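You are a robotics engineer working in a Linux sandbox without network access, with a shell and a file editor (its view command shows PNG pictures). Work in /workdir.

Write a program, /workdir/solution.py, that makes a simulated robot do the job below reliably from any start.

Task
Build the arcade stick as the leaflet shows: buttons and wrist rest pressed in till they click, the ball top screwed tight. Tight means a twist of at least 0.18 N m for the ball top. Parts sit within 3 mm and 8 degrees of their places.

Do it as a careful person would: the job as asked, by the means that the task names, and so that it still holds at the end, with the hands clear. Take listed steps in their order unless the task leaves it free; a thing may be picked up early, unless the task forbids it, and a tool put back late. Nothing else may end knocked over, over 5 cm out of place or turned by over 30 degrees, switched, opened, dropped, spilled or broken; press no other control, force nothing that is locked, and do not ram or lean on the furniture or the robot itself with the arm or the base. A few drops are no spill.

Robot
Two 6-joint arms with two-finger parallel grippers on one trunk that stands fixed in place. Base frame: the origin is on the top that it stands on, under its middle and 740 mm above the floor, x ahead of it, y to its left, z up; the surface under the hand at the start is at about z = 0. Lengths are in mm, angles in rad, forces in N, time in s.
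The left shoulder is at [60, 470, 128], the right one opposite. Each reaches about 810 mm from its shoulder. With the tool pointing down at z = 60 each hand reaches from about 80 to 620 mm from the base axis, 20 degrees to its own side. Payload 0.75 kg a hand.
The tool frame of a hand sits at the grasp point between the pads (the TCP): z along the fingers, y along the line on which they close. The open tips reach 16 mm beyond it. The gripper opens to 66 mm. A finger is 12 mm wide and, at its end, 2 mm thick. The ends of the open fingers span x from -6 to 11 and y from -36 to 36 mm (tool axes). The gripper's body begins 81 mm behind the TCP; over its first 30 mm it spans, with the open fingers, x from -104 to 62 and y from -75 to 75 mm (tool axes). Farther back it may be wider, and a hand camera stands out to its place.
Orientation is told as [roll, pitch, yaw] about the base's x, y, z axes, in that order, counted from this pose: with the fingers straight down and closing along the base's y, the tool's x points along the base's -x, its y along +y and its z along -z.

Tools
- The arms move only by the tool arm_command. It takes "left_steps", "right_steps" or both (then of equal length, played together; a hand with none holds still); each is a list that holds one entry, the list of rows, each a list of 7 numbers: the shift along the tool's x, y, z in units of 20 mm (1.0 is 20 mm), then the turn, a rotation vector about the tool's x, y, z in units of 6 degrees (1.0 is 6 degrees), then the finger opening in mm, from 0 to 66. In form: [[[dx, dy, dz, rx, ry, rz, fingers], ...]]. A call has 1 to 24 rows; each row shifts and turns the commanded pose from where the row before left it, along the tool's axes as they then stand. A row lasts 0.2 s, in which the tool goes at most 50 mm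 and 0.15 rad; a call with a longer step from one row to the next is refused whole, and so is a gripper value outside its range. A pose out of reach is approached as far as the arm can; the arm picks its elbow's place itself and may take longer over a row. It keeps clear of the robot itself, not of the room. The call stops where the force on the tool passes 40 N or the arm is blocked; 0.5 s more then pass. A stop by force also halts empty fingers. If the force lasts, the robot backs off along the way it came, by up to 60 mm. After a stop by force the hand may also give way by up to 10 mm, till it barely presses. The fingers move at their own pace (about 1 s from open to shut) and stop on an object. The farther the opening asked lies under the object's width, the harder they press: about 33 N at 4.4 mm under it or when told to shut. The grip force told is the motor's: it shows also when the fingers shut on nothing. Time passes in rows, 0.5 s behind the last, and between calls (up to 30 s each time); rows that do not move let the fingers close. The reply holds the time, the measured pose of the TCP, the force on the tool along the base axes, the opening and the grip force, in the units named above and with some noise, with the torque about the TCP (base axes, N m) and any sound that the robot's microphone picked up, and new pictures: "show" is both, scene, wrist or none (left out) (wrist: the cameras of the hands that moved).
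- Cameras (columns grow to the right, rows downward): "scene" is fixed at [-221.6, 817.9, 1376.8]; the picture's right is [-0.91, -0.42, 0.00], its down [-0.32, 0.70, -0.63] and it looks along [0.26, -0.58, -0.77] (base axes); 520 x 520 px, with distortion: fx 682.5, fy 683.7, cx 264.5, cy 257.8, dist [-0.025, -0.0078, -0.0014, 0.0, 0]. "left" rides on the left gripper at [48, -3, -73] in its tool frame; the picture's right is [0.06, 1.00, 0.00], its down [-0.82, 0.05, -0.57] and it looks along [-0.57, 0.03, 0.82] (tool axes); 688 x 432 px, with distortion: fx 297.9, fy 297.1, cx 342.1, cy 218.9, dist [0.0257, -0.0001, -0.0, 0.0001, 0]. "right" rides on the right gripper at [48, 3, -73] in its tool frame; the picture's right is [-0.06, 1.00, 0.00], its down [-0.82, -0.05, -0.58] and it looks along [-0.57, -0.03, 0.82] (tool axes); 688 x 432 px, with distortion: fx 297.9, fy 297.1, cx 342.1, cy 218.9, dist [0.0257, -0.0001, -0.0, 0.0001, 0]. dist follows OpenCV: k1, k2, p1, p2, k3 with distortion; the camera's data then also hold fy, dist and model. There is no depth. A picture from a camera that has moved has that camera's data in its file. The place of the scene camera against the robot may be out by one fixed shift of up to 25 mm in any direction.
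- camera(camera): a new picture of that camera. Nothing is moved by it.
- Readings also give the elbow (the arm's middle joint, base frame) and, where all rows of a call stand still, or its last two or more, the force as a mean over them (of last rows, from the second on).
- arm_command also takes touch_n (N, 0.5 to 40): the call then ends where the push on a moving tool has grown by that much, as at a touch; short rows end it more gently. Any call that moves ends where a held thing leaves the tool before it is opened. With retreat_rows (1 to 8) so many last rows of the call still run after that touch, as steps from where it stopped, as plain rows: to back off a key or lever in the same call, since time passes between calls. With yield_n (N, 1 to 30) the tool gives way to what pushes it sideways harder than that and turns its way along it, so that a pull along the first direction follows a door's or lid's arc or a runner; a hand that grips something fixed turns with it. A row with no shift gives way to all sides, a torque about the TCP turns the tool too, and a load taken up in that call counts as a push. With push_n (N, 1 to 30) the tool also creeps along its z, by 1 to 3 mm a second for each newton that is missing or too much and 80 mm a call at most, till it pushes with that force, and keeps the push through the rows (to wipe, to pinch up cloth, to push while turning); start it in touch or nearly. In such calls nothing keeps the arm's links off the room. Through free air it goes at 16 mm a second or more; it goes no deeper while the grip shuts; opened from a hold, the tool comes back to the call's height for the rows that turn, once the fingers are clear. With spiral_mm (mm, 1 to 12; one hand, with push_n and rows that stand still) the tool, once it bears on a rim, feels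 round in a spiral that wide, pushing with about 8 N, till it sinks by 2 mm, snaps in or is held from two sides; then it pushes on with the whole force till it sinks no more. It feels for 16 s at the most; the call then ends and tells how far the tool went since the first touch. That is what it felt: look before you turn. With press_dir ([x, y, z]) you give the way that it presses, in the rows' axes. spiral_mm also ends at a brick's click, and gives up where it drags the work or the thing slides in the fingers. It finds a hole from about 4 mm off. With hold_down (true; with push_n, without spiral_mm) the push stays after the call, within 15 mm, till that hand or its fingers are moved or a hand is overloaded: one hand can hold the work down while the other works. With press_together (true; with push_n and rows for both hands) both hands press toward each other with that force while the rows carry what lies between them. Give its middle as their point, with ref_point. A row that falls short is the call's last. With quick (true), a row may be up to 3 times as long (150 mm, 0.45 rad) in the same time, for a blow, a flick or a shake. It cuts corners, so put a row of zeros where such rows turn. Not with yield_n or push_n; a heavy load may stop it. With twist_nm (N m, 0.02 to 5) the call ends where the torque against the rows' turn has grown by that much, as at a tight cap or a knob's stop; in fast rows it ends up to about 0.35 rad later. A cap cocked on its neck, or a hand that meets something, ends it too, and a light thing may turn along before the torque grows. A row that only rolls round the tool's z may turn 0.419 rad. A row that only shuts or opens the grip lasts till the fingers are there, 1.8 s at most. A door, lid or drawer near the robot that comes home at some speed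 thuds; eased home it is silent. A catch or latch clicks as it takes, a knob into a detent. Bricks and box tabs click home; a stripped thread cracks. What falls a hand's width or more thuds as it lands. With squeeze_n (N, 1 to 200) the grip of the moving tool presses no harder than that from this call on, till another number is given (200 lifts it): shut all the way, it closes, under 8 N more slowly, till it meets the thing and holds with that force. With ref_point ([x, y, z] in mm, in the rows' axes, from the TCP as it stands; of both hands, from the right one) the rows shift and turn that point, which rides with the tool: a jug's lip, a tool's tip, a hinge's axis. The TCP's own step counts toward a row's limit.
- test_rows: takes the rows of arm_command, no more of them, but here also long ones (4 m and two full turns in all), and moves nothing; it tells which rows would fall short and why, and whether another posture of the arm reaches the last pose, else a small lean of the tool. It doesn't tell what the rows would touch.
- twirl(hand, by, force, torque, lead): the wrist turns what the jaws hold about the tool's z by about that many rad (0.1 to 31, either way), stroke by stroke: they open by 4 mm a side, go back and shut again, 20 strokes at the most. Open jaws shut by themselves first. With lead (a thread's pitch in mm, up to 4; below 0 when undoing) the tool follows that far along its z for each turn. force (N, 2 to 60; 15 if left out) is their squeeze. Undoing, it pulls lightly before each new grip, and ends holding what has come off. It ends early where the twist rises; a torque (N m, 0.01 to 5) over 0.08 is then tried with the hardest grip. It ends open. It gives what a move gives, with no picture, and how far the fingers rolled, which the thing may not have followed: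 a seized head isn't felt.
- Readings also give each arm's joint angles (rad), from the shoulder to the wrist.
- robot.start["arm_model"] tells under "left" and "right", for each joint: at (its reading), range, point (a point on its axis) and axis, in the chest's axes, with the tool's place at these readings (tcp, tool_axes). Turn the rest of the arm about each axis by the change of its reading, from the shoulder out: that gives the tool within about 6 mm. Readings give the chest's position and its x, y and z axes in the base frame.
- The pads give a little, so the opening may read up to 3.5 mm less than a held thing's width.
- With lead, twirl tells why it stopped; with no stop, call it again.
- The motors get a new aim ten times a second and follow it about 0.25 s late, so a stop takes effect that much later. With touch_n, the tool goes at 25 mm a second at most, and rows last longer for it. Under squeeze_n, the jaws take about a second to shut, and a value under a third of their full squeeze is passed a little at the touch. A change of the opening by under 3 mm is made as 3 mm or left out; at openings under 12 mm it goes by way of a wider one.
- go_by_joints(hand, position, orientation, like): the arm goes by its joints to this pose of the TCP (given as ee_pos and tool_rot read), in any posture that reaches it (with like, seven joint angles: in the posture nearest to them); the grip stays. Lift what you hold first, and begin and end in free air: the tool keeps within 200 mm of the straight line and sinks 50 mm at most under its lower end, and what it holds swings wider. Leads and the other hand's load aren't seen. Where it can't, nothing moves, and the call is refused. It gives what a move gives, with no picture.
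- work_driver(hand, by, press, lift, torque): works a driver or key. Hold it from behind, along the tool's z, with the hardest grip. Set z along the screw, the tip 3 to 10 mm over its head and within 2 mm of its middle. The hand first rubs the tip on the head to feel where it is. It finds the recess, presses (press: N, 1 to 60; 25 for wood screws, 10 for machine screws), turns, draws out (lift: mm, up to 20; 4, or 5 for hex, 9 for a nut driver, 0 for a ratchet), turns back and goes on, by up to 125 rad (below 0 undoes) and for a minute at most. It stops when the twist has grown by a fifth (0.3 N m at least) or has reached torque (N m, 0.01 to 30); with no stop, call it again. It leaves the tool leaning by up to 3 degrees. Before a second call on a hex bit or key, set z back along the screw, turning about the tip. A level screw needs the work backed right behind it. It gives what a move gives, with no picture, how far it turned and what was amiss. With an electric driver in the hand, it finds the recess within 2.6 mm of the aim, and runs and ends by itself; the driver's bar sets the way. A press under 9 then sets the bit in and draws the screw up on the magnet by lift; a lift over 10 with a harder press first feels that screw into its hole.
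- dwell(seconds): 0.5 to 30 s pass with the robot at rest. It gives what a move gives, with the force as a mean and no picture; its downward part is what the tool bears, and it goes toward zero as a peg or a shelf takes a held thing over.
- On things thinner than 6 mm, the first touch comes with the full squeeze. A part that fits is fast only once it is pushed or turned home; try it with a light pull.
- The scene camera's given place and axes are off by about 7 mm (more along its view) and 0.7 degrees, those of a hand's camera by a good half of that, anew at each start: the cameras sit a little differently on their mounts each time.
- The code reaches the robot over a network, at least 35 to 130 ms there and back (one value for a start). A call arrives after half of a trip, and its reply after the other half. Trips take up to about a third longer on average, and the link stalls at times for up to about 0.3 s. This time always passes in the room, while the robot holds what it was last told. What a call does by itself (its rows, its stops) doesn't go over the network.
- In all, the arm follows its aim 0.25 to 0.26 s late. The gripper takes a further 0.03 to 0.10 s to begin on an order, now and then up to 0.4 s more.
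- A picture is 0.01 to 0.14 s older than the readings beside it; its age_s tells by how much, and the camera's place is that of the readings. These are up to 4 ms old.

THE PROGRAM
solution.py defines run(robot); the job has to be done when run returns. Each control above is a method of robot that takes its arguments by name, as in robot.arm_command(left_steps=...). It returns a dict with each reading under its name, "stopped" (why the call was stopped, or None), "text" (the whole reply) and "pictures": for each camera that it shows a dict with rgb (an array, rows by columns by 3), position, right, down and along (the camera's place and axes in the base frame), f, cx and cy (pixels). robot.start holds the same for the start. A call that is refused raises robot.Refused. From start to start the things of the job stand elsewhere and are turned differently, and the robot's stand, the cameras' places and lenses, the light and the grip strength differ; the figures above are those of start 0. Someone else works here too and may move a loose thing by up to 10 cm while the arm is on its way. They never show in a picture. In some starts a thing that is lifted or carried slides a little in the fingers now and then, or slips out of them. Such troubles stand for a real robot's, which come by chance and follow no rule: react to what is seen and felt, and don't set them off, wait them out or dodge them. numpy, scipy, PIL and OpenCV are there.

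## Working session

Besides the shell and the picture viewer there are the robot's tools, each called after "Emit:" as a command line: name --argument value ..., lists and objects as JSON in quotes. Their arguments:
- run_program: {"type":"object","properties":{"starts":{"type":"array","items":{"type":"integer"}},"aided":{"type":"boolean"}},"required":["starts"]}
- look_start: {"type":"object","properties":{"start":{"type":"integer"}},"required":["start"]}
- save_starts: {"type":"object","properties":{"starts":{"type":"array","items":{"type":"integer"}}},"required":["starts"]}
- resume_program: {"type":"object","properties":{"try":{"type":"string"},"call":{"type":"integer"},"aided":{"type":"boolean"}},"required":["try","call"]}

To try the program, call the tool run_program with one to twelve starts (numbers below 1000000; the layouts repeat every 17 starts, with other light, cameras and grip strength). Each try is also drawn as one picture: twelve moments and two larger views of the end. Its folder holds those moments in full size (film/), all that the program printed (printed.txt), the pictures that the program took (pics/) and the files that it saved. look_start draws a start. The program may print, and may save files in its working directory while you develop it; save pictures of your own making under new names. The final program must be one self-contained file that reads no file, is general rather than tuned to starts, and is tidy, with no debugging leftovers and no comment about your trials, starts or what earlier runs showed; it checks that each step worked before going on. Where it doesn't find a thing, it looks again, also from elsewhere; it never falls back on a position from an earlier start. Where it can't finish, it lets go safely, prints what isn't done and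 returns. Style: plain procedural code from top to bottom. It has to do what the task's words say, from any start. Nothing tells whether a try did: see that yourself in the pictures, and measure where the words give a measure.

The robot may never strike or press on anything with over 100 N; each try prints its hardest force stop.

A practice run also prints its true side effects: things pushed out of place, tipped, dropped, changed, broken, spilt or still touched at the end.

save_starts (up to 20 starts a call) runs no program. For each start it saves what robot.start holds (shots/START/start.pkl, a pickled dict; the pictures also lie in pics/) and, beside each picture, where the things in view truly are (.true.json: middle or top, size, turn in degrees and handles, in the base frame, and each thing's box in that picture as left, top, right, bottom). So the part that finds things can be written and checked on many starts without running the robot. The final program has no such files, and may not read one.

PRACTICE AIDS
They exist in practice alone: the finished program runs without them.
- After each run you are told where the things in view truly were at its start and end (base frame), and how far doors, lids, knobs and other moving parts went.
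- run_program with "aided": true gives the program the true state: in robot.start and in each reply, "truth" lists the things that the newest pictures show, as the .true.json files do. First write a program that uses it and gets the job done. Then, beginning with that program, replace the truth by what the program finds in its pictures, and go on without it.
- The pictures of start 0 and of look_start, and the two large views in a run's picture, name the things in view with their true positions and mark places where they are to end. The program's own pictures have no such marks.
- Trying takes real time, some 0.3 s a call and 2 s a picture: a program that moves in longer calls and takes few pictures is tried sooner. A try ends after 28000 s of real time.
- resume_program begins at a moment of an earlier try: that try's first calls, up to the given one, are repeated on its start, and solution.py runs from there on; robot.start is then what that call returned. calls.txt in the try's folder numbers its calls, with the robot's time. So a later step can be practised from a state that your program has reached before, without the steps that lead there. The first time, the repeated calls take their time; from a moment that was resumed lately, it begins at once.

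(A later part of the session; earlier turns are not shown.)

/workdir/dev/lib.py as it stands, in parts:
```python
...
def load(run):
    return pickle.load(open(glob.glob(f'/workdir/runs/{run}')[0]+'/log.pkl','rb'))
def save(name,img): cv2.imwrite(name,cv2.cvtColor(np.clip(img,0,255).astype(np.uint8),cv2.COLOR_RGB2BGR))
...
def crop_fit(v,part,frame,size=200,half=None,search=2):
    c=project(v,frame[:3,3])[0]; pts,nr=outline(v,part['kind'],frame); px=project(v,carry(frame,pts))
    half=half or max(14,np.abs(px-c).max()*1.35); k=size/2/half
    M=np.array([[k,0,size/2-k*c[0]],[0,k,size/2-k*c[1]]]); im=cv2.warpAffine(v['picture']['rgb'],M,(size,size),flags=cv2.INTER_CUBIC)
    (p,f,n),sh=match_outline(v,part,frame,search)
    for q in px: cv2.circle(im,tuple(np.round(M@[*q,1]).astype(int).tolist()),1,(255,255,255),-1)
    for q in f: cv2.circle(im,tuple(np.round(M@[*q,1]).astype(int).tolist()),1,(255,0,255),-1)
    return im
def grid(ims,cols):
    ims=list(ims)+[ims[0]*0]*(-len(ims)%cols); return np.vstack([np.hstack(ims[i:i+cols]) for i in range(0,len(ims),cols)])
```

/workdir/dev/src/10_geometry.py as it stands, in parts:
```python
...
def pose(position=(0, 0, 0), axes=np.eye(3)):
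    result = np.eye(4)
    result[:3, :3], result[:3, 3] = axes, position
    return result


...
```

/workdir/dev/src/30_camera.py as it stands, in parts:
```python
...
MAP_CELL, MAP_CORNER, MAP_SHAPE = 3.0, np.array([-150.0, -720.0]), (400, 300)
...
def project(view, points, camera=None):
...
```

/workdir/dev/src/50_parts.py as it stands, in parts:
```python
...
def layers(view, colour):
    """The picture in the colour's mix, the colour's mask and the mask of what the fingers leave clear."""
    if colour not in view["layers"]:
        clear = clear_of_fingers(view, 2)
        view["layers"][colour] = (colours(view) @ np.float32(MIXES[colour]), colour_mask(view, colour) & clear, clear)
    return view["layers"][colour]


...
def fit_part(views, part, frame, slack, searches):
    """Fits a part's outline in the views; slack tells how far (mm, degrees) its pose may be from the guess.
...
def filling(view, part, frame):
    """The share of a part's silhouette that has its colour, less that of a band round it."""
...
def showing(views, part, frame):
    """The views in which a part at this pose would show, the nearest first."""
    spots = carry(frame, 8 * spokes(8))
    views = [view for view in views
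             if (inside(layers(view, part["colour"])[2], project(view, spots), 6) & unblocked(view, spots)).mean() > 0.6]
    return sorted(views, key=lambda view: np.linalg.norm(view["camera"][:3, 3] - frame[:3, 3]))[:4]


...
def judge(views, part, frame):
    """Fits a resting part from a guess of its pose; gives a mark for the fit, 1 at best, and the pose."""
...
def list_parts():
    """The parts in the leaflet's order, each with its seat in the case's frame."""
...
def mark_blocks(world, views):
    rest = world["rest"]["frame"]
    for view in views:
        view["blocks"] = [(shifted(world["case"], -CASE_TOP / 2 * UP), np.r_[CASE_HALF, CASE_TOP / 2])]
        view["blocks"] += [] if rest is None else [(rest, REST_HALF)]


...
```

```bash
cd /workdir && cat dev/src/55*.py dev/src/60*.py 
```

```text
# ---------------------------------------------------------------- room for the hands

LEAFLET_HALF, LEAFLET_DEPTH, LEAFLET_HEIGHT = 210.0, 195.0, 265.0
MARGINS = (0, 1, 2, 3, 5, 8)
WAYPOINTS = {"right": (290, -230, 100), "left": (290, 150, 100)}


def map_clutter(views, case):
    """A height map of what is not part of the job: the leaflet, other work and the robot's own stands."""
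    wood, paper, known = np.zeros((3, *MAP_SHAPE), np.float32)
    for view in views:
        image, clear = level_map(view, colours(view), 0.0)
        red, green, blue = image.transpose(2, 0, 1) + 2
        clear &= np.linalg.norm(MAP_SPOTS - view["camera"][:3, 3], axis=2) < 2.3 * view["camera"][2, 3]
        wood += clear & (blue < 0.73 * red) & (blue > 0.45 * red) & (green > 0.8 * red) & (green > 50)
        paper += clear & (blue > 0.74 * red) & (green > 0.88 * red) & (green > 90)
        known += clear
    other = (wood < 0.3 * known) | (known == 0)
    other &= ~(np.abs(carry(inverse(case), MAP_SPOTS)[..., :2]) < CASE_HALF + 25).all(axis=2)
    other = cv2.medianBlur(other.astype(np.uint8), 11)
    for operation, size in ((cv2.MORPH_OPEN, 19), (cv2.MORPH_CLOSE, 31)):
        other = cv2.morphologyEx(other, operation, np.ones((size, size), np.uint8))
    heights = other * np.clip(cv2.distanceTransform(other, cv2.DIST_L2, 5) * MAP_CELL * 5 - 90, 20, 120)

    def foot(along, across):
        beyond = np.maximum(np.abs(along - 25) - 25, np.abs(across) - LEAFLET_HALF)
        return [1.0 * (beyond < 0), 1.0 * (beyond > 0) * (beyond < 15) * (along < 30) - (beyond < 0)]

    score, leaflet = best_placement([paper / (known + 0.1), wood / (known + 0.1)], foot, 235, range(-40, 41))
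    if score > 800:
        along, across, _ = carry(inverse(leaflet), MAP_SPOTS).transpose(2, 0, 1)
        under = (along > 0) & (along < LEAFLET_DEPTH) & (np.abs(across) < LEAFLET_HALF + 3)
        heights[(along > -90) & (along < LEAFLET_DEPTH) & (np.abs(across) < LEAFLET_HALF + 90) & (paper > 0)] = 0
        heights[(along > -90) & (along < 0) & (np.abs(across) < LEAFLET_HALF + 40)] = 0
        heights = np.where(under, np.minimum(2 * along + 8, LEAFLET_HEIGHT), heights)
    heights[np.hypot(MAP_SPOTS[..., 0], MAP_SPOTS[..., 1]) < 42] = 600
    return heights


def map_heights(world, without=None):
    """Height maps of all things but one part, widened by each of the margins."""
    heights = world["clutter"].copy()

    def add(frame, corners, top):
        cells = (carry(frame, corners)[:, :2] - MAP_CORNER) / MAP_CELL
        patch = cv2.fillConvexPoly(np.zeros(MAP_SHAPE, np.uint8), cv2.convexHull(np.round(16 * cells).astype(np.int32)), 1, shift=4)
        heights[patch > 0] = np.maximum(heights[patch > 0], top)

    corners = np.array(list(product((-1, 1), (-1, 1), (0,))))
    add(world["case"], corners * np.r_[CASE_HALF, 0], CASE_TOP)
    add(world["case"], LEVER + 4 * spokes(8), CASE_TOP + SHAFT_HEIGHT)
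    for part in world["parts"]:
        frame = world["case"] @ pose(part["seat"]) if part["built"] else part["frame"]
        if part is not without and frame is not None:
            add(frame, CLOUDS[part["kind"]], carry(frame, CLOUDS[part["kind"]])[:, 2].max())
    return [cv2.dilate(heights, cv2.getStructuringElement(cv2.MORPH_ELLIPSE, (2 * cells + 1,) * 2)) for cells in MARGINS]


def hand_points(opening):
    """Points on the hand's hull in the tool frame."""
    points = []
    for back, side, along, out in product((0, 6, 12, 20, 28, 38, 50, 65, 80), (1, -1), (0, 0.5, 1), (0, 1)):
        points.append(((1 - along) * (-1.5 - 0.36 * back) + along * (8.1 + 0.25 * back),
                       side * (opening / 2 + (2.7 + 0.4 * back if out else 0.1 * back)), 15.8 - back))
    for xs, ys, zs in (((-60, -30, 0, 31, 62), (-75, -50, -25, 0, 25, 50, 75), (-81, -111)),
                       ((-104, -82), (-50, -25, 0, 25, 50), (-95, -130)), ((40, 66), (-22, 0, 22), (-62,)),
                       ((-55, 55), (-45, 45), (-150, -200, -240))):
        points += product(xs, ys, zs)
    return np.array(points, float)


def room_for(maps, points):
    """How many of the margins fit between these points and the things on the table."""
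    cells = np.clip(np.round((points[:, :2] - MAP_CORNER) / MAP_CELL).astype(int), 0, np.array(MAP_SHAPE[::-1]) - 1)
    return sum((points[:, 2] > heights[cells[:, 1], cells[:, 0]]).all() for heights in maps)


def lifted(arm, frame, height):
    """A pose raised to a height, and drawn toward the shoulder as far as the arm's reach needs."""
    inward = unit((arm["points"][1] - frame[:3, 3]) * (1, 1, 0))
    for back in range(0, 160, 8):
        goal = shifted(frame, max(height - frame[2, 3], 0) * UP + back * inward)
        if posture(arm, goal) is not None:
            return goal
    return None


def way_is_free(arm, maps, points, start, end):
    joints = [posture(arm, frame) + arm["offsets"] for frame in (start, end)]
    for frame in path_between(arm, *joints, 15.0):
        wrist = frame[:3, 3] - WRIST * frame[:3, 2] - arm["points"][1]
        if (room_for(maps[-2:], carry(frame, points) - 10 * UP) == 0
                or np.linalg.norm(wrist) > REACH + 10 or np.hypot(*wrist[:2]) < 90):
            return False
    return True


def travel(world, arm, goal, part=None, hold=None):
    """Takes the hand, with what it holds, up, across and down to a pose, no higher than it must."""
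    maps, points, start = map_heights(world, part), hand_points(max(arm["width"], arm["grip"])), tool_pose(arm)
    if part is not None:
        points = np.vstack([points, carry(hold, CLOUDS[part["kind"]][::7] if part["kind"] in PROFILES else rest_hull())])
    if room_for(maps[:1], carry(goal, points)) == 0:
        return False
    waypoint = pose(WAYPOINTS[arm["name"]], tool_axes(0.0))
    for via, height in product(([], [waypoint]), range(int(min(start[2, 3], goal[2, 3])), 340, 15)):
        stops = [lifted(arm, frame, height) for frame in [start, *via, goal]]
        if all(stop is not None for stop in stops) and all(way_is_free(arm, maps, points, *leg) for leg in zip(stops, stops[1:])):
            for stop in stops + [goal]:
                if not np.allclose(stop, start, atol=0.01) and not move(arm, stop, 20.0 if stop is goal else 35.0):
                    withdraw(arm, 30 * UP)
                    return False
                start = stop
            return True
    return False


def rest_hull():
    return np.array(list(product(np.linspace(-1, 1, 15), (-1, 1), (-1,)))) * REST_HALF
# ---------------------------------------------------------------- looking round

# Places of the tool (x, y, z, yaw, pitch) from which each camera surveys its part of the table.
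LOOKOUTS = {
    "right": [(350, -180, 270, -1.2, 0.35), (350, -110, 270, -1.2, 0.35), (210, -250, 270, -1.2, 0.35),
              (150, -250, 270, -0.6, 0.35), (210, -110, 270, 0.0, 0.35), (210, -320, 270, 0.6, 0.35)],
    "left": [(280, 240, 270, -0.6, 0.35), (280, 170, 270, 0.0, 0.35), (210, 100, 270, 0.0, 0.6),
             (210, 30, 270, 0.6, 0.35)],
}
PARKING = {"right": (250, -470, 250), "left": (280, 400, 260)}


def park(arm):
    rise(arm)
    move(arm, pose(PARKING[arm["name"]], tool_axes(0.0)))


def rise(arm, height=TRAVEL_HEIGHT):
    """Lifts the tool, drawing it toward its shoulder where it could not otherwise get so high."""
    frame = tool_pose(arm)
    if frame[2, 3] > height - 15:
        return
    inward = unit((arm["points"][1] - frame[:3, 3]) * (1, 1, 0))
    for back in range(0, 200, 10):
        goal = shifted(frame, UP * (height - frame[2, 3]) + back * inward)
        if posture(arm, goal) is not None:
            move(arm, goal, 25)
            return


def facing(arm, spot, axes, distance):
    """The tool's pose with these axes at which its camera looks at a spot from a distance."""
    return pose(spot - axes @ (arm["mount"][:3, 3] + distance * arm["mount"][:3, 2]), axes)


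def sweep(arm, variation=0.0):
    views = []
    rise(arm)
    for x, y, z, yaw, pitch in LOOKOUTS[arm["name"]]:
        if move(arm, pose((x + 30 * variation, y - 25 * variation, z - 30 * abs(variation)), tool_axes(yaw + 0.7 * variation, pitch))):
            views.append(look(arm))
    return views


def balance_colours(arm, views):
    """Takes the camera's colour cast from the wood of the table."""
    seen = []
    for view in views:
        image, known = level_map(view, view["picture"]["rgb"], 0.0)
        seen.append(image[known & (np.abs(MAP_SPOTS[..., :2] - (260, -180)) < (180, 320)).all(axis=2)].astype(float))
    seen = np.vstack(seen) + 1
    wood = seen[(seen[:, 0] > 1.1 * seen[:, 2]) & (seen[:, 1] > 0.72 * seen[:, 0]) & (seen[:, 1] > 60)]
    arm["gains"] = np.array([1.13, 1.0, 0.72]) / np.median(wood / wood[:, 1:2], axis=0)


def look_at_case(arm, case, count):
    """Looks at the case from postures that differ as much as they can."""
    options, taken, views = [], [arm["joints"]], []
    for yaw, pitch, roll, distance in product(np.arange(-2.2, 1.9, 0.4), (-0.45, -0.2, 0.1, 0.4), (-0.2, 0.2), (230, 290, 360)):
        goal = facing(arm, case[:3, 3] + 25 * np.array([np.cos(yaw), np.sin(yaw), 0]), tool_axes(yaw, pitch, roll), distance)
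        x, y, z = goal[:3, 3]
        if z > TRAVEL_HEIGHT - 15 and 100 < x < 400 and np.hypot(x, y) > 170:
            joints = posture(arm, goal)
            if joints is not None and abs(joints[5]) < 2.0 and joints[2] < 2.3:
                options.append((goal, joints))
    while options and len(views) < count:
        goal, joints = max(options, key=lambda option: min(np.linalg.norm((option[1] - other) * (2, 2, 2, 2, 2, 1)) for other in taken))
        taken.append(joints)
        move(arm, goal)
        views.append(look(arm))
    return views


def match_case(arms, views, case):
    """Matches the case's edges in the views, the surest first, calibrating as it goes."""
    for view in sorted(views, key=lambda view: np.linalg.norm(project(view, case[:3, 3]) - (344, 170))):
        if view.get("tried") or not inside(np.ones((432, 688), bool), project(view, case[:3, 3]))[0]:
            continue
        fit, view["tried"] = seek_case(view, case), True
        if fit is not None:
            view["edges"] = fit[1]
            if not any("edges" in other for other in views if other is not view):
                case = flat_pose(fit[0][0, 3], fit[0][1, 3], CASE_TOP, yaw_of(fit[0]))
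            case = calibrate(arms, views, case)
    return case


def survey(right, left):
    """Looks the table over with both hands and calibrates them; gives the views and the case's pose."""
    for arm in (right, left):
        renew_aim(arm)
    park(left)
    for _ in range(4):
        views, case = [], None
        for arm in (right, left):
            arm["offsets"] = np.zeros(6)
            own = sweep(arm)
            calibrate_mount(arm, own)
            balance_colours(arm, own)
            case = guess_case(own) if case is None else case
            own += look_at_case(arm, case, 3)
            park(arm)
            calibrate_mount(arm, own)
            views += own
            case = match_case([right] if arm is right else [right, left], views, case)
        # A last look with the first hand shows whether the case stood still throughout.
        views += look_at_case(right, case, 1)
        views[-1]["fingers"] = find_finger_edges(views[-1], 2)
        case = match_case([right, left], views, case)
        matched = [view for view in views if "edges" in view]
        if ("edges" in views[-1] and all(sum(view["arm"] is arm for view in matched) > 1 for arm in (right, left))
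                and all(np.mean(misses(view, view["edges"], frame=case) ** 2) < 3.5 for view in matched)):
            return views, case
        print("The views of the case do not agree; looking again.")
    raise Unfinished("the case was not found")


def look_down_at(world, arm, spot, count):
    """Views of a spot from above, with the hand turned another way for each."""
    options, views, yaws = [], [], []
    for yaw, pitch, distance in product(YAWS[::2], (0.5, 0.25, 0.0, -0.3), (230, 300)):
        goal = facing(arm, spot, tool_axes(yaw, pitch), distance)
        cost = ease(arm, goal)
        if cost is not None:
            options.append((cost + 6 * (0.5 - pitch), yaw, goal))
    maps = map_heights(world)
    for _, yaw, goal in sorted(options, key=lambda option: option[0]):
        if (len(views) < count and all(abs(wrapped(yaw - other)) > 0.9 for other in yaws)
                and room_for(maps[-1:], carry(goal, hand_points(OPEN)) - 15 * UP) and travel(world, arm, goal)):
            yaws.append(yaw)
            views.append(look(arm))
    return views


def follow_case(world, views):
    """Keeps track of the case in views that should show it; tells whether one of them did."""
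    views = [view for view in views if inside(clear_of_fingers(view), project(view, carry(world["case"], case_edges()[0]))).mean() > 0.4]
    for anew in (False, True):
        guess = guess_case(views) if anew and views else world["case"]
        for view in views:
            fit = seek_case(view, guess, built_cover(world, view, guess))
            if fit is not None:
                if np.abs(carry(fit[0], BOX_CORNERS) - carry(world["case"], BOX_CORNERS))[:, :2].max() > 5:
                    world["case"] = flat_pose(fit[0][0, 3], fit[0][1, 3], CASE_TOP, yaw_of(fit[0]))
                return True
    return False


def make_way(world, arm):
    """Parks the other arm."""
    other = world["left"] if arm is world["right"] else world["right"]
    goal = pose(PARKING[other["name"]], tool_axes(0.0))
    if np.linalg.norm((tool_pose(other) - goal)[:3, 3]) > 20 and not travel(world, other, goal):
        park(other)


def search(world, part):
    """Looks for a part round where it was last seen, then all over the table and from other places."""
    spot = part.get("last seen")
    if spot is not None:
        arm = world["right"] if spot[1] < 60 - 0.35 * spot[0] else world["left"]
        make_way(world, arm)
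        arm["grip"] = OPEN
        views = look_down_at(world, arm, spot, 2)
        follow_case(world, views)
        find_parts(world, views, [part])
    for variation in (0.0, 1.0, -1.0):
        if part["frame"] is not None:
            return
        views = []
        for arm in (world["left"], world["right"]):
            make_way(world, arm)
            arm["grip"] = OPEN
            views += sweep(arm, variation)
        follow_case(world, views)
        loose = [other for other in world["parts"] if not other["built"]]
        for other in loose:
            other["frame"] = None
        find_parts(world, views, loose)
    if part["frame"] is None:
        raise Unfinished(f"the {part['name']} was not found")
```

```bash
cd /workdir && cat dev/src/70*.py dev/src/80*.py dev/h_rec.py dev/h_x.py dev/lib.py dev/build.sh
```

```text
# ---------------------------------------------------------------- taking parts and setting them down

# For each kind: its width, the point on its axis that is gripped, where that point lies in the tool frame,
# and how far the hand may lean when it builds the part in.
GRIPS = {
    "arcade button": (33.0, 5.0, (3.0, 0, 9.5), 0.46),
    "menu button": (27.0, 5.0, (3.0, 0, 9.5), 0.46),
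    "wrist rest": (29.0, 2.0, (3.0, 0, 11.5), 0.05),
    "sleeve": (13.0, 7.0, (3.0, 0, 10.0), 0.2),
    "dust disc": (38.0, 0.0, (3.0, 0, 11.5), 0.05),
    "ball top": (34.0, 0.0, (0.0, 0, 7.0), 0.05),
}
YAWS = np.radians(np.arange(-180, 180, 15))
PITCHES = (0.0, -0.15, 0.15, -0.3, 0.3, -0.45, 0.45, -0.6, 0.6, -0.75, 0.75)
HOVER = 45.0


def grasp_pose(kind, frame, axes):
    """The tool's pose, with these axes, that grips a resting part."""
    _, along, point, _ = GRIPS[kind]
    tool = pose(carry(frame, along * UP) - axes @ point, axes)
    lowest_tip, floor = carry(tool, [TIP_FRONT, TIP_REAR])[:, 2].min(), carry(frame, CLOUDS[kind])[:, 2].min()
    return tool if kind == "dust disc" else shifted(tool, max(floor + 1.0 - lowest_tip, 0) * UP)


def backed(tool, distance):
    return tool @ pose(-distance * UP)


def lean_of(hold):
    """The hand's pitch at which the part that it holds is upright."""
    return np.arctan2(hold[0, 2], -hold[2, 2])


def upright_axes(hold, yaw):
    """The tool's axes, at a yaw, at which the part that it holds is upright."""
    return turn(yaw * UP) @ turn_onto(TOOL_DOWN @ hold[:3, 2], UP) @ TOOL_DOWN


def ease(arm, tool):
    """A cost for the wrist's turn from the middle of its range and for stretching; None out of reach."""
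    joints = posture(arm, tool)
    return None if joints is None else 0.25 * joints[5] ** 2 + 3 * max(0.6 - joints[2], 0)


def seat_options(world, part, hold):
    """The poses of the right hand that would hold a part in its seat, the best first."""
    arm, maps, options = world["right"], map_heights(world, part), []
    spot = carry(world["case"], part["seat"] + RELEASE[part["kind"]] * UP)
    yaws = YAWS
    if part["kind"] == "wrist rest":
        yaws = yaw_of(world["case"]) - yaw_of(pose(axes=upright_axes(hold, 0.0)) @ hold) + np.array([0, np.pi])
    for yaw in yaws:
        axes = upright_axes(hold, yaw)
        tool = pose(spot - axes @ hold[:3, 3], axes)
        room, cost = room_for(maps, carry(tool, hand_points(GRIPS[part["kind"]][0] + 12))), ease(arm, shifted(tool, 45 * UP))
        if room > 0 and cost is not None:
            options.append((cost - min(room, 4), tool))
    return [tool for _, tool in sorted(options, key=lambda option: option[0])]


def plan_grasp(world, part):
    """The best grasp of a part: the arm, the tool's axes, the opening, and whether it can be built in so."""
    kind, frame, maps, best = part["kind"], part["frame"], map_heights(world, part), (np.inf, None)
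    width, _, _, most_lean = GRIPS[kind]
    way = frame[:3, 0] if kind == "wrist rest" else frame[:3, 2]
    yaws = YAWS if np.hypot(*way[:2]) < 0.08 else np.arctan2(way[1], way[0]) + np.array([0, np.pi])
    for arm, yaw, pitch in product((world["right"], world["left"]), yaws, PITCHES[:3] if kind == "wrist rest" else PITCHES):
        axes = tool_axes(yaw, pitch)
        tool = grasp_pose(kind, frame, axes)
        costs = [ease(arm, place) for place in (tool, backed(tool, HOVER))]
        if None in costs:
            continue
        lean = abs(lean_of(inverse(tool) @ frame))
        lean = min(lean, np.pi - lean) if kind == "sleeve" else lean
        direct = arm is world["right"] and lean < most_lean
        for gap in (20, 14, 9):
            room = min(room_for(maps, carry(place, hand_points(opening))) for place, opening in
                       ((tool, width + gap), (backed(tool, HOVER / 2), width + gap), (backed(tool, HOVER), OPEN)))
            cost = (max(costs) + 4 * abs(pitch) + (0 if direct else 5 + 8 * max(lean - 0.7, 0)) + 0.1 * (20 - gap)
                    + (np.inf, 12, 6, 3, 1.5, 0.5, 0)[room])
            if cost < best[0]:
                best = (cost, (arm, axes, width + gap, direct))
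    return best[1]


def hand_view(view):
    """A view with its camera told in the tool frame."""
    return dict(view, camera=view["mount"], blocks=())


def measure_hold(view, part, hold):
    """Where a part sits in the fingers, from a view of that hand and where it sat before; None if it is not there."""
    best = (0.45, None)
    for shift in ((0, 0, 0), (0, 0, 4), (4, 0, 0), (-4, 0, 0)):
        fitted, ((fit, shown),) = fit_part([hand_view(view)], part, shifted(hold, shift), (5, 0.5, 0.1, 0, 0, 1) if part["kind"] == "wrist rest" else (5, 0.5, 3, 0, 0, 0), (12, 8, 5, 3, 2))
        if fit / (shown + 3) > best[0] + 0.03:
            best = (fit / (shown + 3), fitted)
        if best[0] > 0.75:
            break
    return best[1]


def see_part(world, view, part):
    """A resting part's pose as a close view shows it, or None where it is not about where it was."""
    mark_blocks(world, [view])
    turns = abs(part["frame"][2, 2]) < 0.7 or part["kind"] == "wrist rest"
    frame = lying(part["kind"], part["frame"][:3, 3], floor_under(world, part["frame"][:3, 3], part), part["frame"][:3, 2])
    frame[:3, :3] = part["frame"][:3, :3]
    frame = fit_part([view], part, frame, (10, 10, 0, 0, 0, 10 * turns), (24, 16, 10, 6))[0]
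    mark, frame = judge([view], part, frame)
    return frame if mark > 0.55 else None


def pick(world, arm, part, axes, opening):
    """Looks at a part from close by and takes it; gives its pose in the tool frame, or None."""
    kind = part["kind"]
    arm["grip"] = OPEN
    if not travel(world, arm, backed(grasp_pose(kind, part["frame"], axes), HOVER)):
        return None
    frame = see_part(world, look(arm), part)
    if frame is None or np.linalg.norm((frame - part["frame"])[:3, 3]) > 9:
        part["last seen"], part["frame"] = part["frame"][:3, 3], frame
        return None
    if abs(axes[:, 1] @ frame[:3, 0 if kind == "wrist rest" else 2]) > 1e-3:
        way = frame[:3, 0 if kind == "wrist rest" else 2]
        axes = turn_onto(axes[:, 1], unit(np.cross(UP, way)) * np.sign(np.cross(UP, way) @ axes[:, 1])) @ axes
    part["frame"], arm["grip"] = frame, opening
    tool = grasp_pose(kind, frame, axes)
    if not (move(arm, backed(tool, 30), 8) and move(arm, backed(tool, 7), 5, touch_n=12) and move(arm, tool, 4, False)):
        withdraw(arm, HOVER * -axes[:, 2])
        return None
    set_grip(arm, 0)
    hold = inverse(tool_pose(arm)) @ frame
    hold[1, 3] = 0
    return hold
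# ---------------------------------------------------------------- building

# How far above its seat each kind is let go.
RELEASE = {"arcade button": 7.0, "menu button": 7.0, "wrist rest": 4.0, "sleeve": 4.0, "dust disc": 8.0, "ball top": 0.0}


def covered(view, kind, frame):
    """Mask of the pixels that a part covers."""
    pixels = project(view, carry(frame, CLOUDS[kind] * (1 + 2 / np.abs(CLOUDS[kind]).max(axis=0))))
    return cv2.fillConvexPoly(np.zeros(view["picture"]["rgb"].shape[:2], np.uint8),
                              cv2.convexHull(pixels[pixels[:, 0] > -1e4].astype(np.int32)), 1) > 0


def built_cover(world, view, case):
    """Mask of the pixels that the fingers and the parts built in so far cover."""
    return np.any([covered(view, part["kind"], case @ pose(part["seat"])) for part in world["parts"] if part["built"]]
                  + [~clear_of_fingers(view)], axis=0)


def see_case(world, view, part=None, hold=None):
    """The case's pose as a close view shows it, or None."""
    hidden = built_cover(world, view, world["case"])
    if part is not None:
        hidden |= covered(view, part["kind"], view["tool"] @ hold)
    case, edges, share = fit_case(view, world["case"], (12, 8, 5, 3, 2, 2), hidden)
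    return case if share > 0.55 and len(edges[0]) > 50 else None


# ---- dev recorder
import pickle,time,traceback,os
np.set_printoptions(precision=1,suppress=True,linewidth=200)
REC=[]; STATE={}
_look=look
def look(arm):
    reply = arm["robot"].camera(camera=arm["name"])
    v=make_view(arm, reply["pictures"][arm["name"]])
    v['truth']=reply.get('truth'); v['n']=len(REC); v['file']=reply.get('taken')
    v['offsets']=arm['offsets'].copy(); v['by']=traceback.extract_stack()[-2].name
    REC.append(v); return v
def strip_arm(a): return {k:v for k,v in a.items() if k not in('robot','reply')}
def dump(robot,**more):
    A={}
    for v in REC: A.setdefault(v['arm']['name'],strip_arm(v['arm']))
    pickle.dump(dict(start=robot.start,views=[dict(v,arm=A[v['arm']['name']],layers={}) for v in REC],arms=A,**more),open('log.pkl','wb'))
def say(*a): print(*a,flush=True)
def miss(arm,goal):
    t=tool_pose(arm); return np.r_[t[:3,3]-goal[:3,3],np.degrees(turn_vector(t[:3,:3]@goal[:3,:3].T))]
def told(arm):
    r=arm['reply']; return f"F{arm['force']} w{arm['width']} "+' '.join(l for l in r['text'].split('\n') if not any(k in l for k in('_ee_pos','_tool_rot','_wrist_force','_ft_torque','_width','_gripper_force','joint angles','_elbow','chest','time_s','truth','mean force','joints allow')))[:260]
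def start_world(robot):
    right,left=make_arm(robot,'right'),make_arm(robot,'left')
    views,case=survey(right,left); parts=list_parts()
    W={'case':case,'parts':parts,'rest':parts[8],'clutter':map_clutter(views,case),'right':right,'left':left}
    find_parts(W,views,parts); return W
def true_of(arm,name,near=None):
    T=[t for t in look(arm)['truth'] if name in t['name']]
    if near is not None: T=sorted(T,key=lambda t:np.linalg.norm(np.array(t['centre'])-near))[:1]
    return [(t['centre'],t['tilt']) for t in T]
def touch(W,arm,spot):
    top=pose(spot)@inverse(pose((3.3,0,15.8),TOOL_DOWN)); arm['grip']=0
    if not travel(W,arm,shifted(top,25*UP)): return
    move(arm,shifted(top,5*UP),8); o=[]
    for z in (3,1.5,0,-1.5,-3,-4.5): move(arm,shifted(top,z*UP),2,False); o.append((miss(arm,top)[2].round(1).item(),arm['force'][2].round(1).item()))
    say('touch',spot[2].round(1),o); move(arm,shifted(top,25*UP),10,False)
def over(W,part,hold,high):
    arm=W['right']; tool=seat_options(W,part,hold)[0]; tool=shifted(tool,-RELEASE[part['kind']]*UP)
    say(' travel',travel(W,arm,shifted(tool,high*UP),part,hold))
    v=look(arm); h=measure_hold(v,part,hold); say(' hold',hold[:3,3],None if h is None else h[:3,3]); hold=hold if h is None else h; v['part']=dict(part,frame=v['tool']@hold)
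    cs=see_case(W,v,part,hold); d=carry(cs,part['seat'])-carry(W['case'],part['seat']); say(' case',d,np.degrees(turn_vector(cs[:3,:3]@W['case'][:3,:3].T)))
    return pose(carry(cs,part['seat'])-tool[:3,:3]@hold[:3,3],tool[:3,:3]),hold
def down(arm,g,zs):
    for z in zs: ok=move(arm,shifted(g,z*UP),3,False); say(' d',z,miss(arm,shifted(g,z*UP))[:3],arm['force'],ok,arm['heard']); arm['heard'].clear()
def take(W,part):
    for _ in range(4):
        if part['frame'] is None: say('search'); search(W,part)
        arm,axes,opening,direct=plan_grasp(W,part); say(part['name'],arm['name'],np.degrees(Rotation.from_matrix(axes@TOOL_DOWN).as_euler('xyz')),opening,direct); f=part['frame']
        make_way(W,arm); hold=pick(W,arm,part,axes,opening)
        if hold is not None: break
    say(' moved',part['frame'][:3,3]-f[:3,3],part['frame'][2,3].round(1),told(arm)); v=look(arm); v['part']=dict(part,frame=v['tool']@hold)
    move(arm,shifted(tool_pose(arm),30*UP),8); return hold
def tr(arm,name):
    return [(t['centre'],t['tilt'],t['yaw'],t['foot_top_z']) for t in look(arm)['truth'] if name in t['name']]
def run(robot):
    W=start_world(robot); arm=W['right']; P=W['parts']
    try:
        part=P[8]; hold=take(W,part); g,hold=over(W,part,hold,30); settle(arm,shifted(g,10*UP)); down(arm,g,(7,5,3,1.5)); look(arm)
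        set_grip(arm,45); move(arm,shifted(g,40*UP),10); say(tr(arm,'rest')); set_grip(arm,0)
        top=pose(carry(W['case'],part['seat']+8*UP))@inverse(pose((3.3,0,15.8),inverse(pose(axes=g[:3,:3]))[:3,:3]))
        move(arm,shifted(top,10*UP),10); down(arm,top,(3,0,-3,-6,-9)); move(arm,shifted(top,50*UP),10); set_grip(arm,66); say(tr(arm,'rest')); part['built']=True; part['frame']=None
        part=P[9]; hold=take(W,part); g,hold=over(W,part,hold,55); settle(arm,shifted(g,42*UP)); down(arm,g,(39,36,33,28,22,12,5))
        set_grip(arm,30); move(arm,shifted(g,60*UP),10); say(tr(arm,'sleeve')); part['built']=True; part['frame']=None
        part=P[10]; hold=take(W,part); g,hold=over(W,part,hold,55); settle(arm,shifted(g,42*UP)); down(arm,g,(34,29,26,23,15,8))
        set_grip(arm,52); move(arm,shifted(g,60*UP),10); say(tr(arm,'disc')); part['built']=True; part['frame']=None
        part=P[11]; hold=take(W,part); g,hold=over(W,part,hold,30); settle(arm,shifted(g,14*UP)); down(arm,g,(11,9,7,5)); say(tr(arm,'ball'))
        pickle.dump(({k:strip_arm(W[k]) for k in('right','left')},{k:v for k,v in W.items() if k not in('right','left')},g,hold),open('state.pkl','wb'))
    finally:
        dump(robot,case=W['case'])
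import glob,pickle,json,sys,os,time
exec(''.join(open(f).read() for f in sorted(glob.glob('/workdir/dev/src/*.py'))))
np.set_printoptions(precision=1,suppress=True,linewidth=200)
def load(run):
    return pickle.load(open(glob.glob(f'/workdir/runs/{run}')[0]+'/log.pkl','rb'))
def save(name,img): cv2.imwrite(name,cv2.cvtColor(np.clip(img,0,255).astype(np.uint8),cv2.COLOR_RGB2BGR))
def truth_of(n):
    s=pickle.load(open(f'/workdir/shots/{n%17}/start.pkl','rb')); return s
def crop_fit(v,part,frame,size=200,half=None,search=2):
    c=project(v,frame[:3,3])[0]; pts,nr=outline(v,part['kind'],frame); px=project(v,carry(frame,pts))
    half=half or max(14,np.abs(px-c).max()*1.35); k=size/2/half
    M=np.array([[k,0,size/2-k*c[0]],[0,k,size/2-k*c[1]]]); im=cv2.warpAffine(v['picture']['rgb'],M,(size,size),flags=cv2.INTER_CUBIC)
    (p,f,n),sh=match_outline(v,part,frame,search)
    for q in px: cv2.circle(im,tuple(np.round(M@[*q,1]).astype(int).tolist()),1,(255,255,255),-1)
    for q in f: cv2.circle(im,tuple(np.round(M@[*q,1]).astype(int).tolist()),1,(255,0,255),-1)
    return im
def grid(ims,cols):
    ims=list(ims)+[ims[0]*0]*(-len(ims)%cols); return np.vstack([np.hstack(ims[i:i+cols]) for i in range(0,len(ims),cols)])
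#!/bin/bash
cd /workdir; cat dev/src/*.py "$@" > solution.py; python3 -m py_compile solution.py && rm -rf __pycache__
```

```bash
cd /workdir && cat runs/017_start1/printed.txt | cut -c1-300; ls runs/017_start1 runs/017_start1/pics | head -80; cat > dev/t6.py <<'E'
exec(open('/workdir/dev/lib.py').read())
L=load('017_start1')
for v in L['views']: print(v['n'],v['by'],v['arm']['name'],v['tool'][:3,3],v['width'])
E
python3 dev/t6.py
```

```text
wrist rest right [ 0.   0.  76.8] 49.0 True
 moved [0.5 0.4 0. ] 8.0 F[-0.7 -0.6  1.7] w26.6 
 travel True
 hold [ 3.2  0.  11.3] [-4.4  0.  15.3]
 case [ 0.4  0.5 -0.3] [ 0.1 -0.2 -0.1]
 d 7 [-0.2 -1.1  0.1] [0.9 0.7 0.3] True []
 d 5 [ 0.7  0.4 -0.3] [-0.4 -0.6 -0.2] True []
 d 3 [-0.8  0.6 -0.2] [ 0.1 -1.5  0.9] True []
 d 1.5 [-0.7  0.6  0. ] [0.9 1.  4.7] True []
[([202.0, -164.0, 56.0], 1, -89.0, [46.0, 66.0])]
 d 3 [0.5 0.2 1.5] [0.1 0.5 1.3] True []
 d 0 [0.4 0.3 4.1] [-1.3 -2.2 16.7] True []
 d -3 [0.4 0.3 7.1] [-0.5 -0.9 20.4] True []
 d -6 [ 0.5  0.4 10.1] [-1.3 -2.3 27.5] True []
 d -9 [ 0.5  0.4 13.2] [-1.4 -2.4 34.9] True []
[([201.0, -165.0, 56.0], 1, -89.0, [46.0, 66.0])]
sleeve right [ 0.  0. 90.] 33.0 True
search
sleeve right [ 0.  0. 90.] 33.0 True
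search
sleeve right [ 0.  0. 90.] 33.0 True
search
sleeve right [ 0.  0. 90.] 33.0 True
Traceback (most recent call last):
  File "solution.py", line 1413, in run
    part=P[9]; hold=take(W,part); g,hold=over(W,part,hold,55); settle(arm,shifted(g,42*UP)); down(arm,g,(39,36,33,28,22,12,5))
                    ~~~~^^^^^^^^
  File "solution.py", line 1402, in take
    say(' moved',part['frame'][:3,3]-f[:3,3],part['frame'][2,3].round(1),told(arm)); v=look(arm); v['part']=dict(part,frame=v['tool']@hold)
                 ~~~~~~~~~~~~~^^^^^^
TypeError: 'NoneType' object is not subscriptable
runs/017_start1:
calls.txt
film
film.png
log.pkl
pics
printed.txt
solution.py

runs/017_start1/pics:
000_left.json
000_left.png
000_right.json
000_right.png
000_scene.json
000_scene.png
006_right.json
006_right.png
008_right.json
008_right.png
010_right.json
010_right.png
013_right.json
013_right.png
015_right.json
015_right.png
017_right.json
017_right.png
020_right.json
020_right.png
022_right.json
022_right.png
025_right.json
025_right.png
029_left.json
029_left.png
031_left.json
031_left.png
033_left.json
033_left.png
036_left.json
036_left.png
039_left.json
039_left.png
041_left.json
041_left.png
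043_left.json
043_left.png
048_right.json
048_right.png
051_right.json
051_right.png
057_right.json
057_right.png
063_right.json
063_right.png
071_right.json
071_right.png
075_right.json
075_right.png
087_right.json
087_right.png
089_right.json
089_right.png
092_right.json
092_right.png
094_right.json
094_right.png
096_right.json
096_right.png
099_right.json
099_right.png
101_right.json
101_right.png
103_right.json
103_right.png
106_right.json
106_right.png
108_right.json
108_right.png
0 sweep right [ 353.8 -182.6  268. ] 65.9
1 sweep right [ 353.9 -109.9  267.3] 65.9
2 sweep right [ 214.9 -251.7  270.2] 65.9
3 sweep right [ 154.5 -249.8  267.1] 65.9
4 sweep right [ 214.3 -106.3  266.2] 65.9
5 sweep right [ 214.  -321.9  269.1] 65.9
6 look_at_case right [ 118.  -212.3  142.1] 65.9
7 look_at_case right [ 285.7 -101.8  302.2] 65.9
8 look_at_case right [ 260.3 -377.3  172.6] 65.9
9 sweep left [275.5 237.  271. ] 65.9
10 sweep left [277.4 168.1 274.7] 65.9
11 sweep left [209.9  98.  279.4] 65.9
12 sweep left [212.   30.1 274.8] 65.9
13 look_at_case left [271.6  69.  178.9] 65.9
14 look_at_case left [300.6 -70.  151.8] 65.9
15 look_at_case left [186.5   9.7 227.1] 65.9
16 look_at_case right [192.7 -58.9 174.5] 65.9
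17 pick right [ 441.2 -154.    60.6] 65.9
18 take right [ 445.1 -149.6   19.3] 26.6
19 over right [ 205.5 -153.5   92.9] 26.6
20 run right [ 205.7 -161.8   68.6] 27.8
21 tr right [ 206.2 -162.6  106.3] 44.8
22 tr right [ 205.3 -153.6  127. ] 65.9
23 pick right [ 323.9 -323.9   82.2] 65.9
24 look_down_at right [ 304.7 -336.2  151.1] 65.9
25 look_down_at right [ 320.  -348.3  149.7] 65.9
26 pick right [ 322.8 -324.5   76. ] 65.9
27 look_down_at right [ 304.9 -335.1  149.4] 65.9
28 look_down_at right [ 319.1 -349.1  149. ] 65.9
29 pick right [ 324.1 -325.    76. ] 65.9
30 look_down_at right [ 305.4 -334.9  148.9] 65.9
31 look_down_at right [ 318.8 -348.2  148.7] 65.9
32 pick right [ 323.5 -326.1   76.5] 65.9
```

View /workdir/start0/pics/000_scene.png

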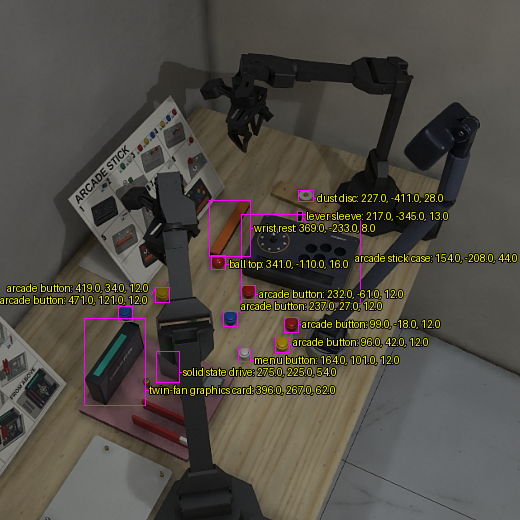

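```bash
cd /workdir && cat > dev/t6.py <<'E'
exec(open('/workdir/dev/lib.py').read())
L=load('017_start1'); V=L['views']
save('/tmp/a.png',grid([V[i]['picture']['rgb'] for i in (17,18,19,20,21,23)],2))
E
python3 dev/t6.py
```

```text
(no output)
```

View /tmp/a.png

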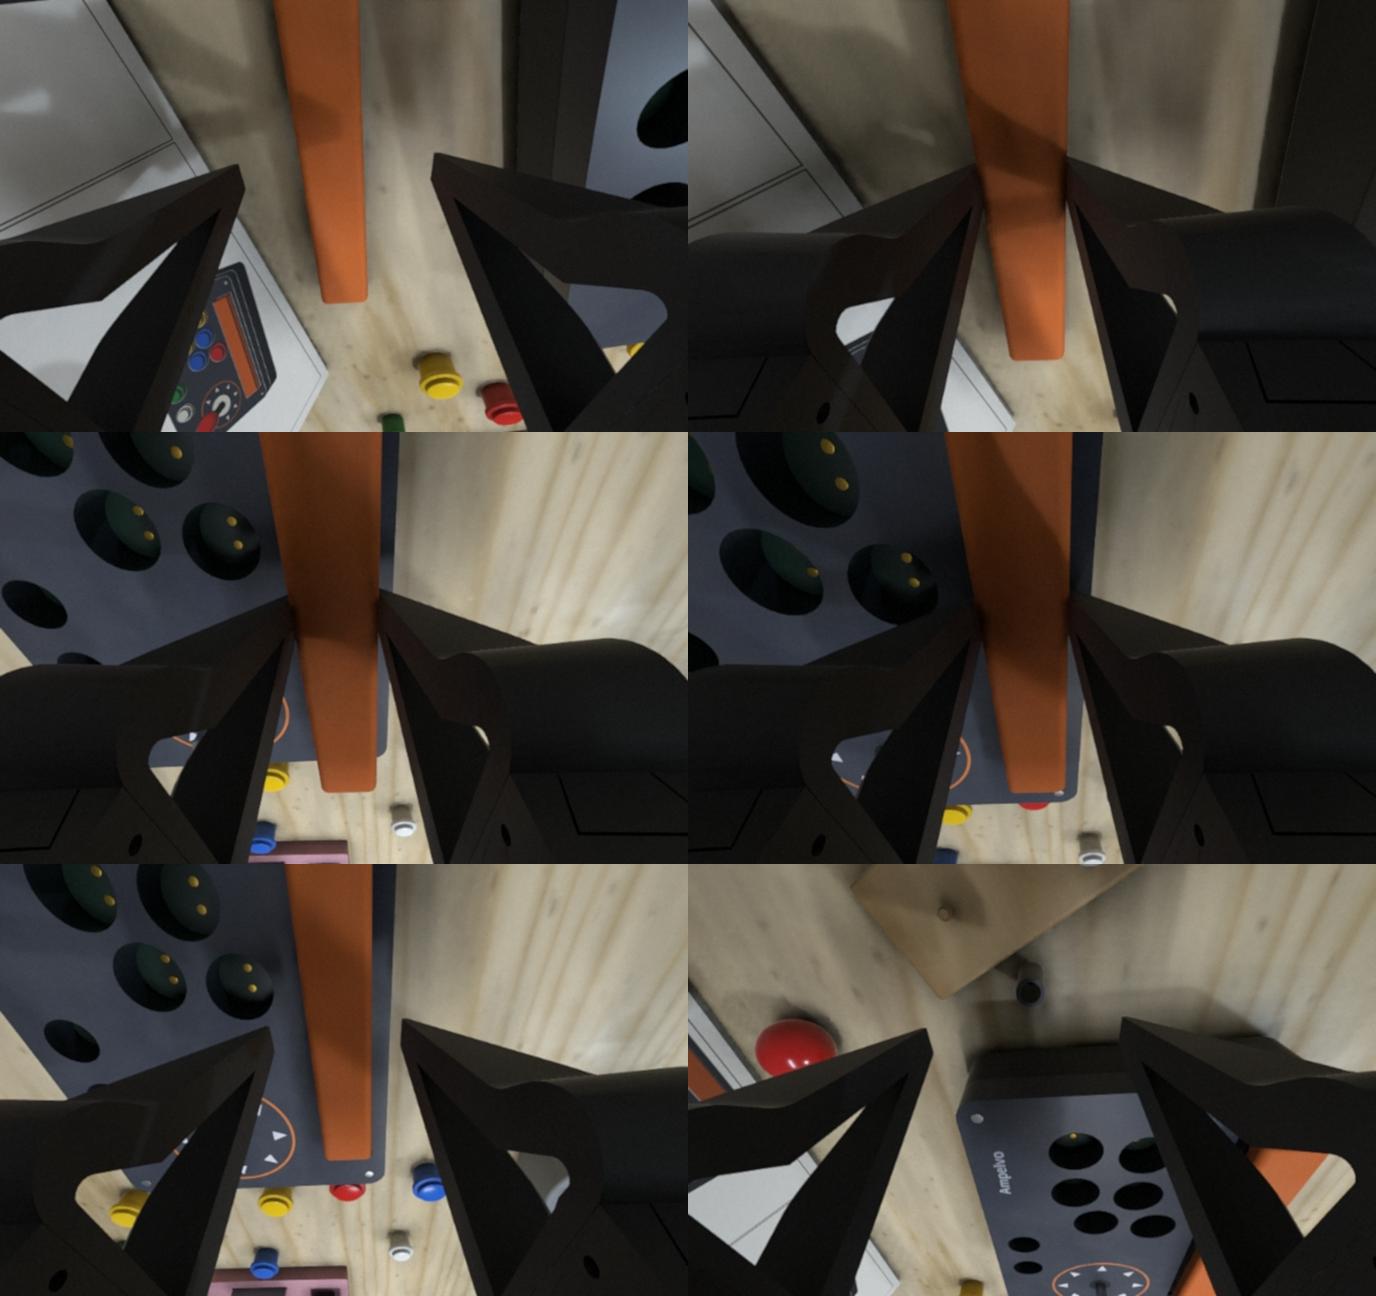

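```bash
cd /workdir && cat > dev/t6.py <<'E'
exec(open('/workdir/dev/lib.py').read())
L=load('017_start1'); V=L['views']
parts=list_parts(); W={'case':L['case'],'parts':parts,'rest':parts[8],'clutter':np.zeros(MAP_SHAPE)}
part=parts[9]; ims=[]
for i in (23,26,29,32,24,25):
    v=V[i]; mark_blocks(W,[v])
    t=[t for t in v['truth'] if 'sleeve' in t['name']][0]
    f=pose((323,-327,13.4))
    f=fit_part([v],part,f,(10,10,0,0,0,0),(24,16,10,6))[0]
    m,g=judge([v],part,f); own,c=fit_part([v],part,g,(2,2,0,0,0,0),(3,2))
    print(i,t['centre'],f[:3,3],g[:3,3],round(m,2),c,round(filling(v,part,g),2))
    ims.append(crop_fit(v,part,g,300,half=45))
    u=dict(v,picture=dict(v['picture'],rgb=np.repeat(layers(v,'black')[1][...,None],3,2).astype(np.uint8)*120)); ims.append(crop_fit(u,part,g,300,half=45))
save('/tmp/a.png',grid(ims,4)*1.6)
E
python3 dev/t6.py
```

```text
23 [319.0, -327.0, 13.0] [ 323.6 -329.5   13.4] [ 323.7 -329.8   13.3] 0.28 [[20 44]] 0.44
26 [319.0, -327.0, 13.0] [ 323.7 -329.2   13.4] [ 323.5 -328.9   13.3] 0.31 [[21 44]] 0.52
29 [319.0, -327.0, 13.0] [ 323.2 -330.2   13.4] [ 323.2 -330.6   13.3] 0.28 [[20 44]] 0.44
32 [319.0, -327.0, 13.0] [ 323.  -329.4   13.4] [ 322.7 -329.1   13.3] 0.36 [[25 44]] 0.47
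24 [319.0, -327.0, 13.0] [ 323.3 -328.7   13.4] [ 322.8 -328.9   13.3] 0.66 [[33 44]] 0.89
25 [319.0, -327.0, 13.0] [ 322.9 -327.2   13.4] [ 323.3 -326.3   13.4] 0.37 [[23 44]] 0.55
```

View /tmp/a.png

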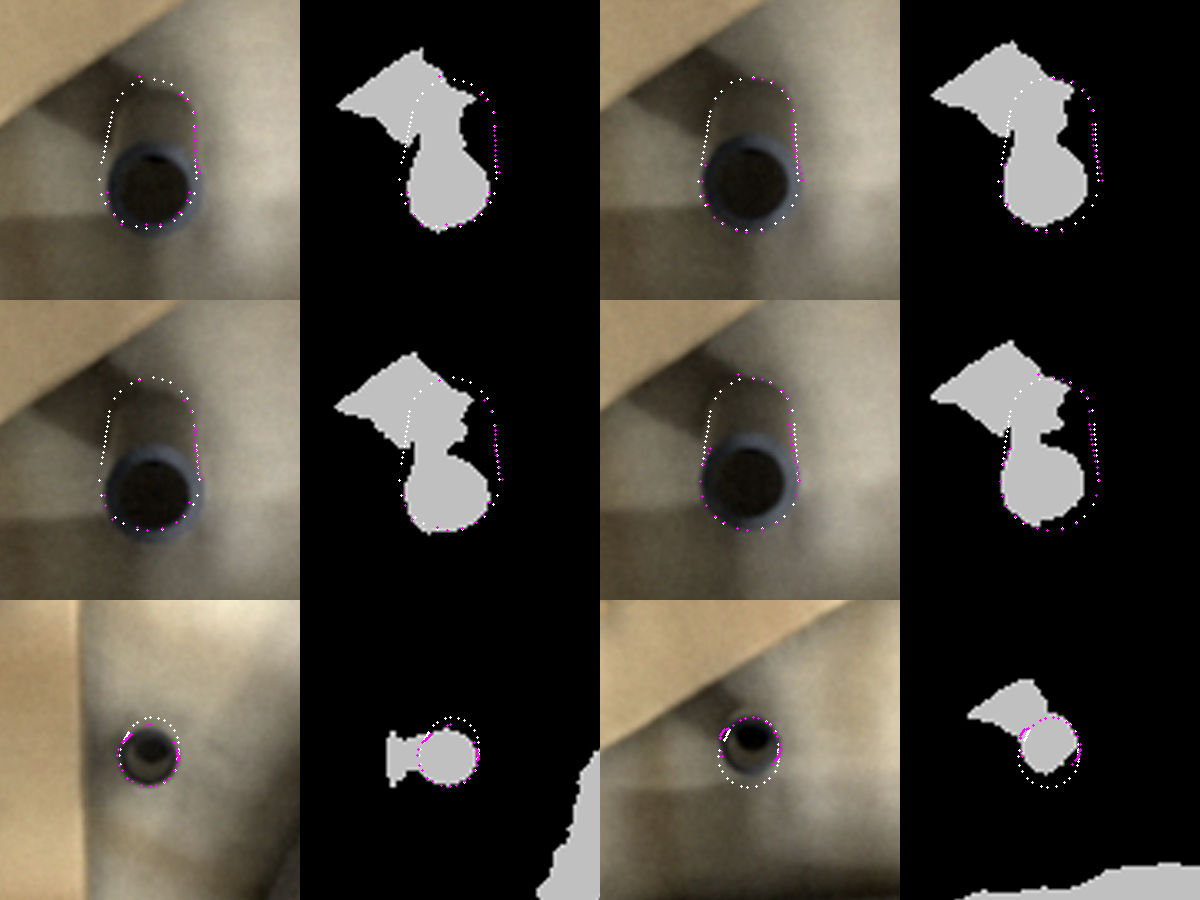

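```bash
cd /workdir && cat > dev/t6.py <<'E'
exec(open('/workdir/dev/lib.py').read())
ims=[]
for r in ['012_start%d'%i for i in (1,2,3,5,7,8,9,12,13,14)]:
    L=load(r); V=L['views']; parts=list_parts(); W={'case':L['case'],'parts':parts,'rest':parts[8],'clutter':np.zeros(MAP_SHAPE)}
    mark_blocks(W,V)
    T=[t for v in V+[L['start']] for t in (v.get('truth') or []) if 'sleeve' in t['name']]
    if not T: print(r,'none'); continue
    t=T[0]; print(r,t['centre'],t['tilt'],t['yaw'],t['size'])
    f=pose(t['centre']); vs=showing(V,parts[9],f)[:4]; row=[]
    for v in vs:
        c=project(v,f[:3,3])[0]; k=3.0; size=150
        M=np.array([[k,0,size/2-k*c[0]],[0,k,size/2-k*c[1]]]); row.append(cv2.warpAffine(v['picture']['rgb']*v['arm']['gains'],M,(size,size),flags=cv2.INTER_CUBIC))
    ims+=row+[np.zeros((150,150,3))]*(4-len(row))
save('/tmp/a.png',grid(ims,8)*1.2)
E
python3 dev/t6.py
```

```text
012_start1 [319.0, -327.0, 13.0] 0 133.0 [13.0, 13.0, 27.0]Traceback (most recent call last):
  File "/workdir/dev/t6.py", line 9, in <module>
    f=pose(t['centre']); vs=showing(V,parts[9],f)[:4]; row=[]
                            ~~~~~~~^^^^^^^^^^^^^^
  File "<string>", line 749, in showing
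  File "<string>", line 646, in layers
KeyError: 'layers'
```

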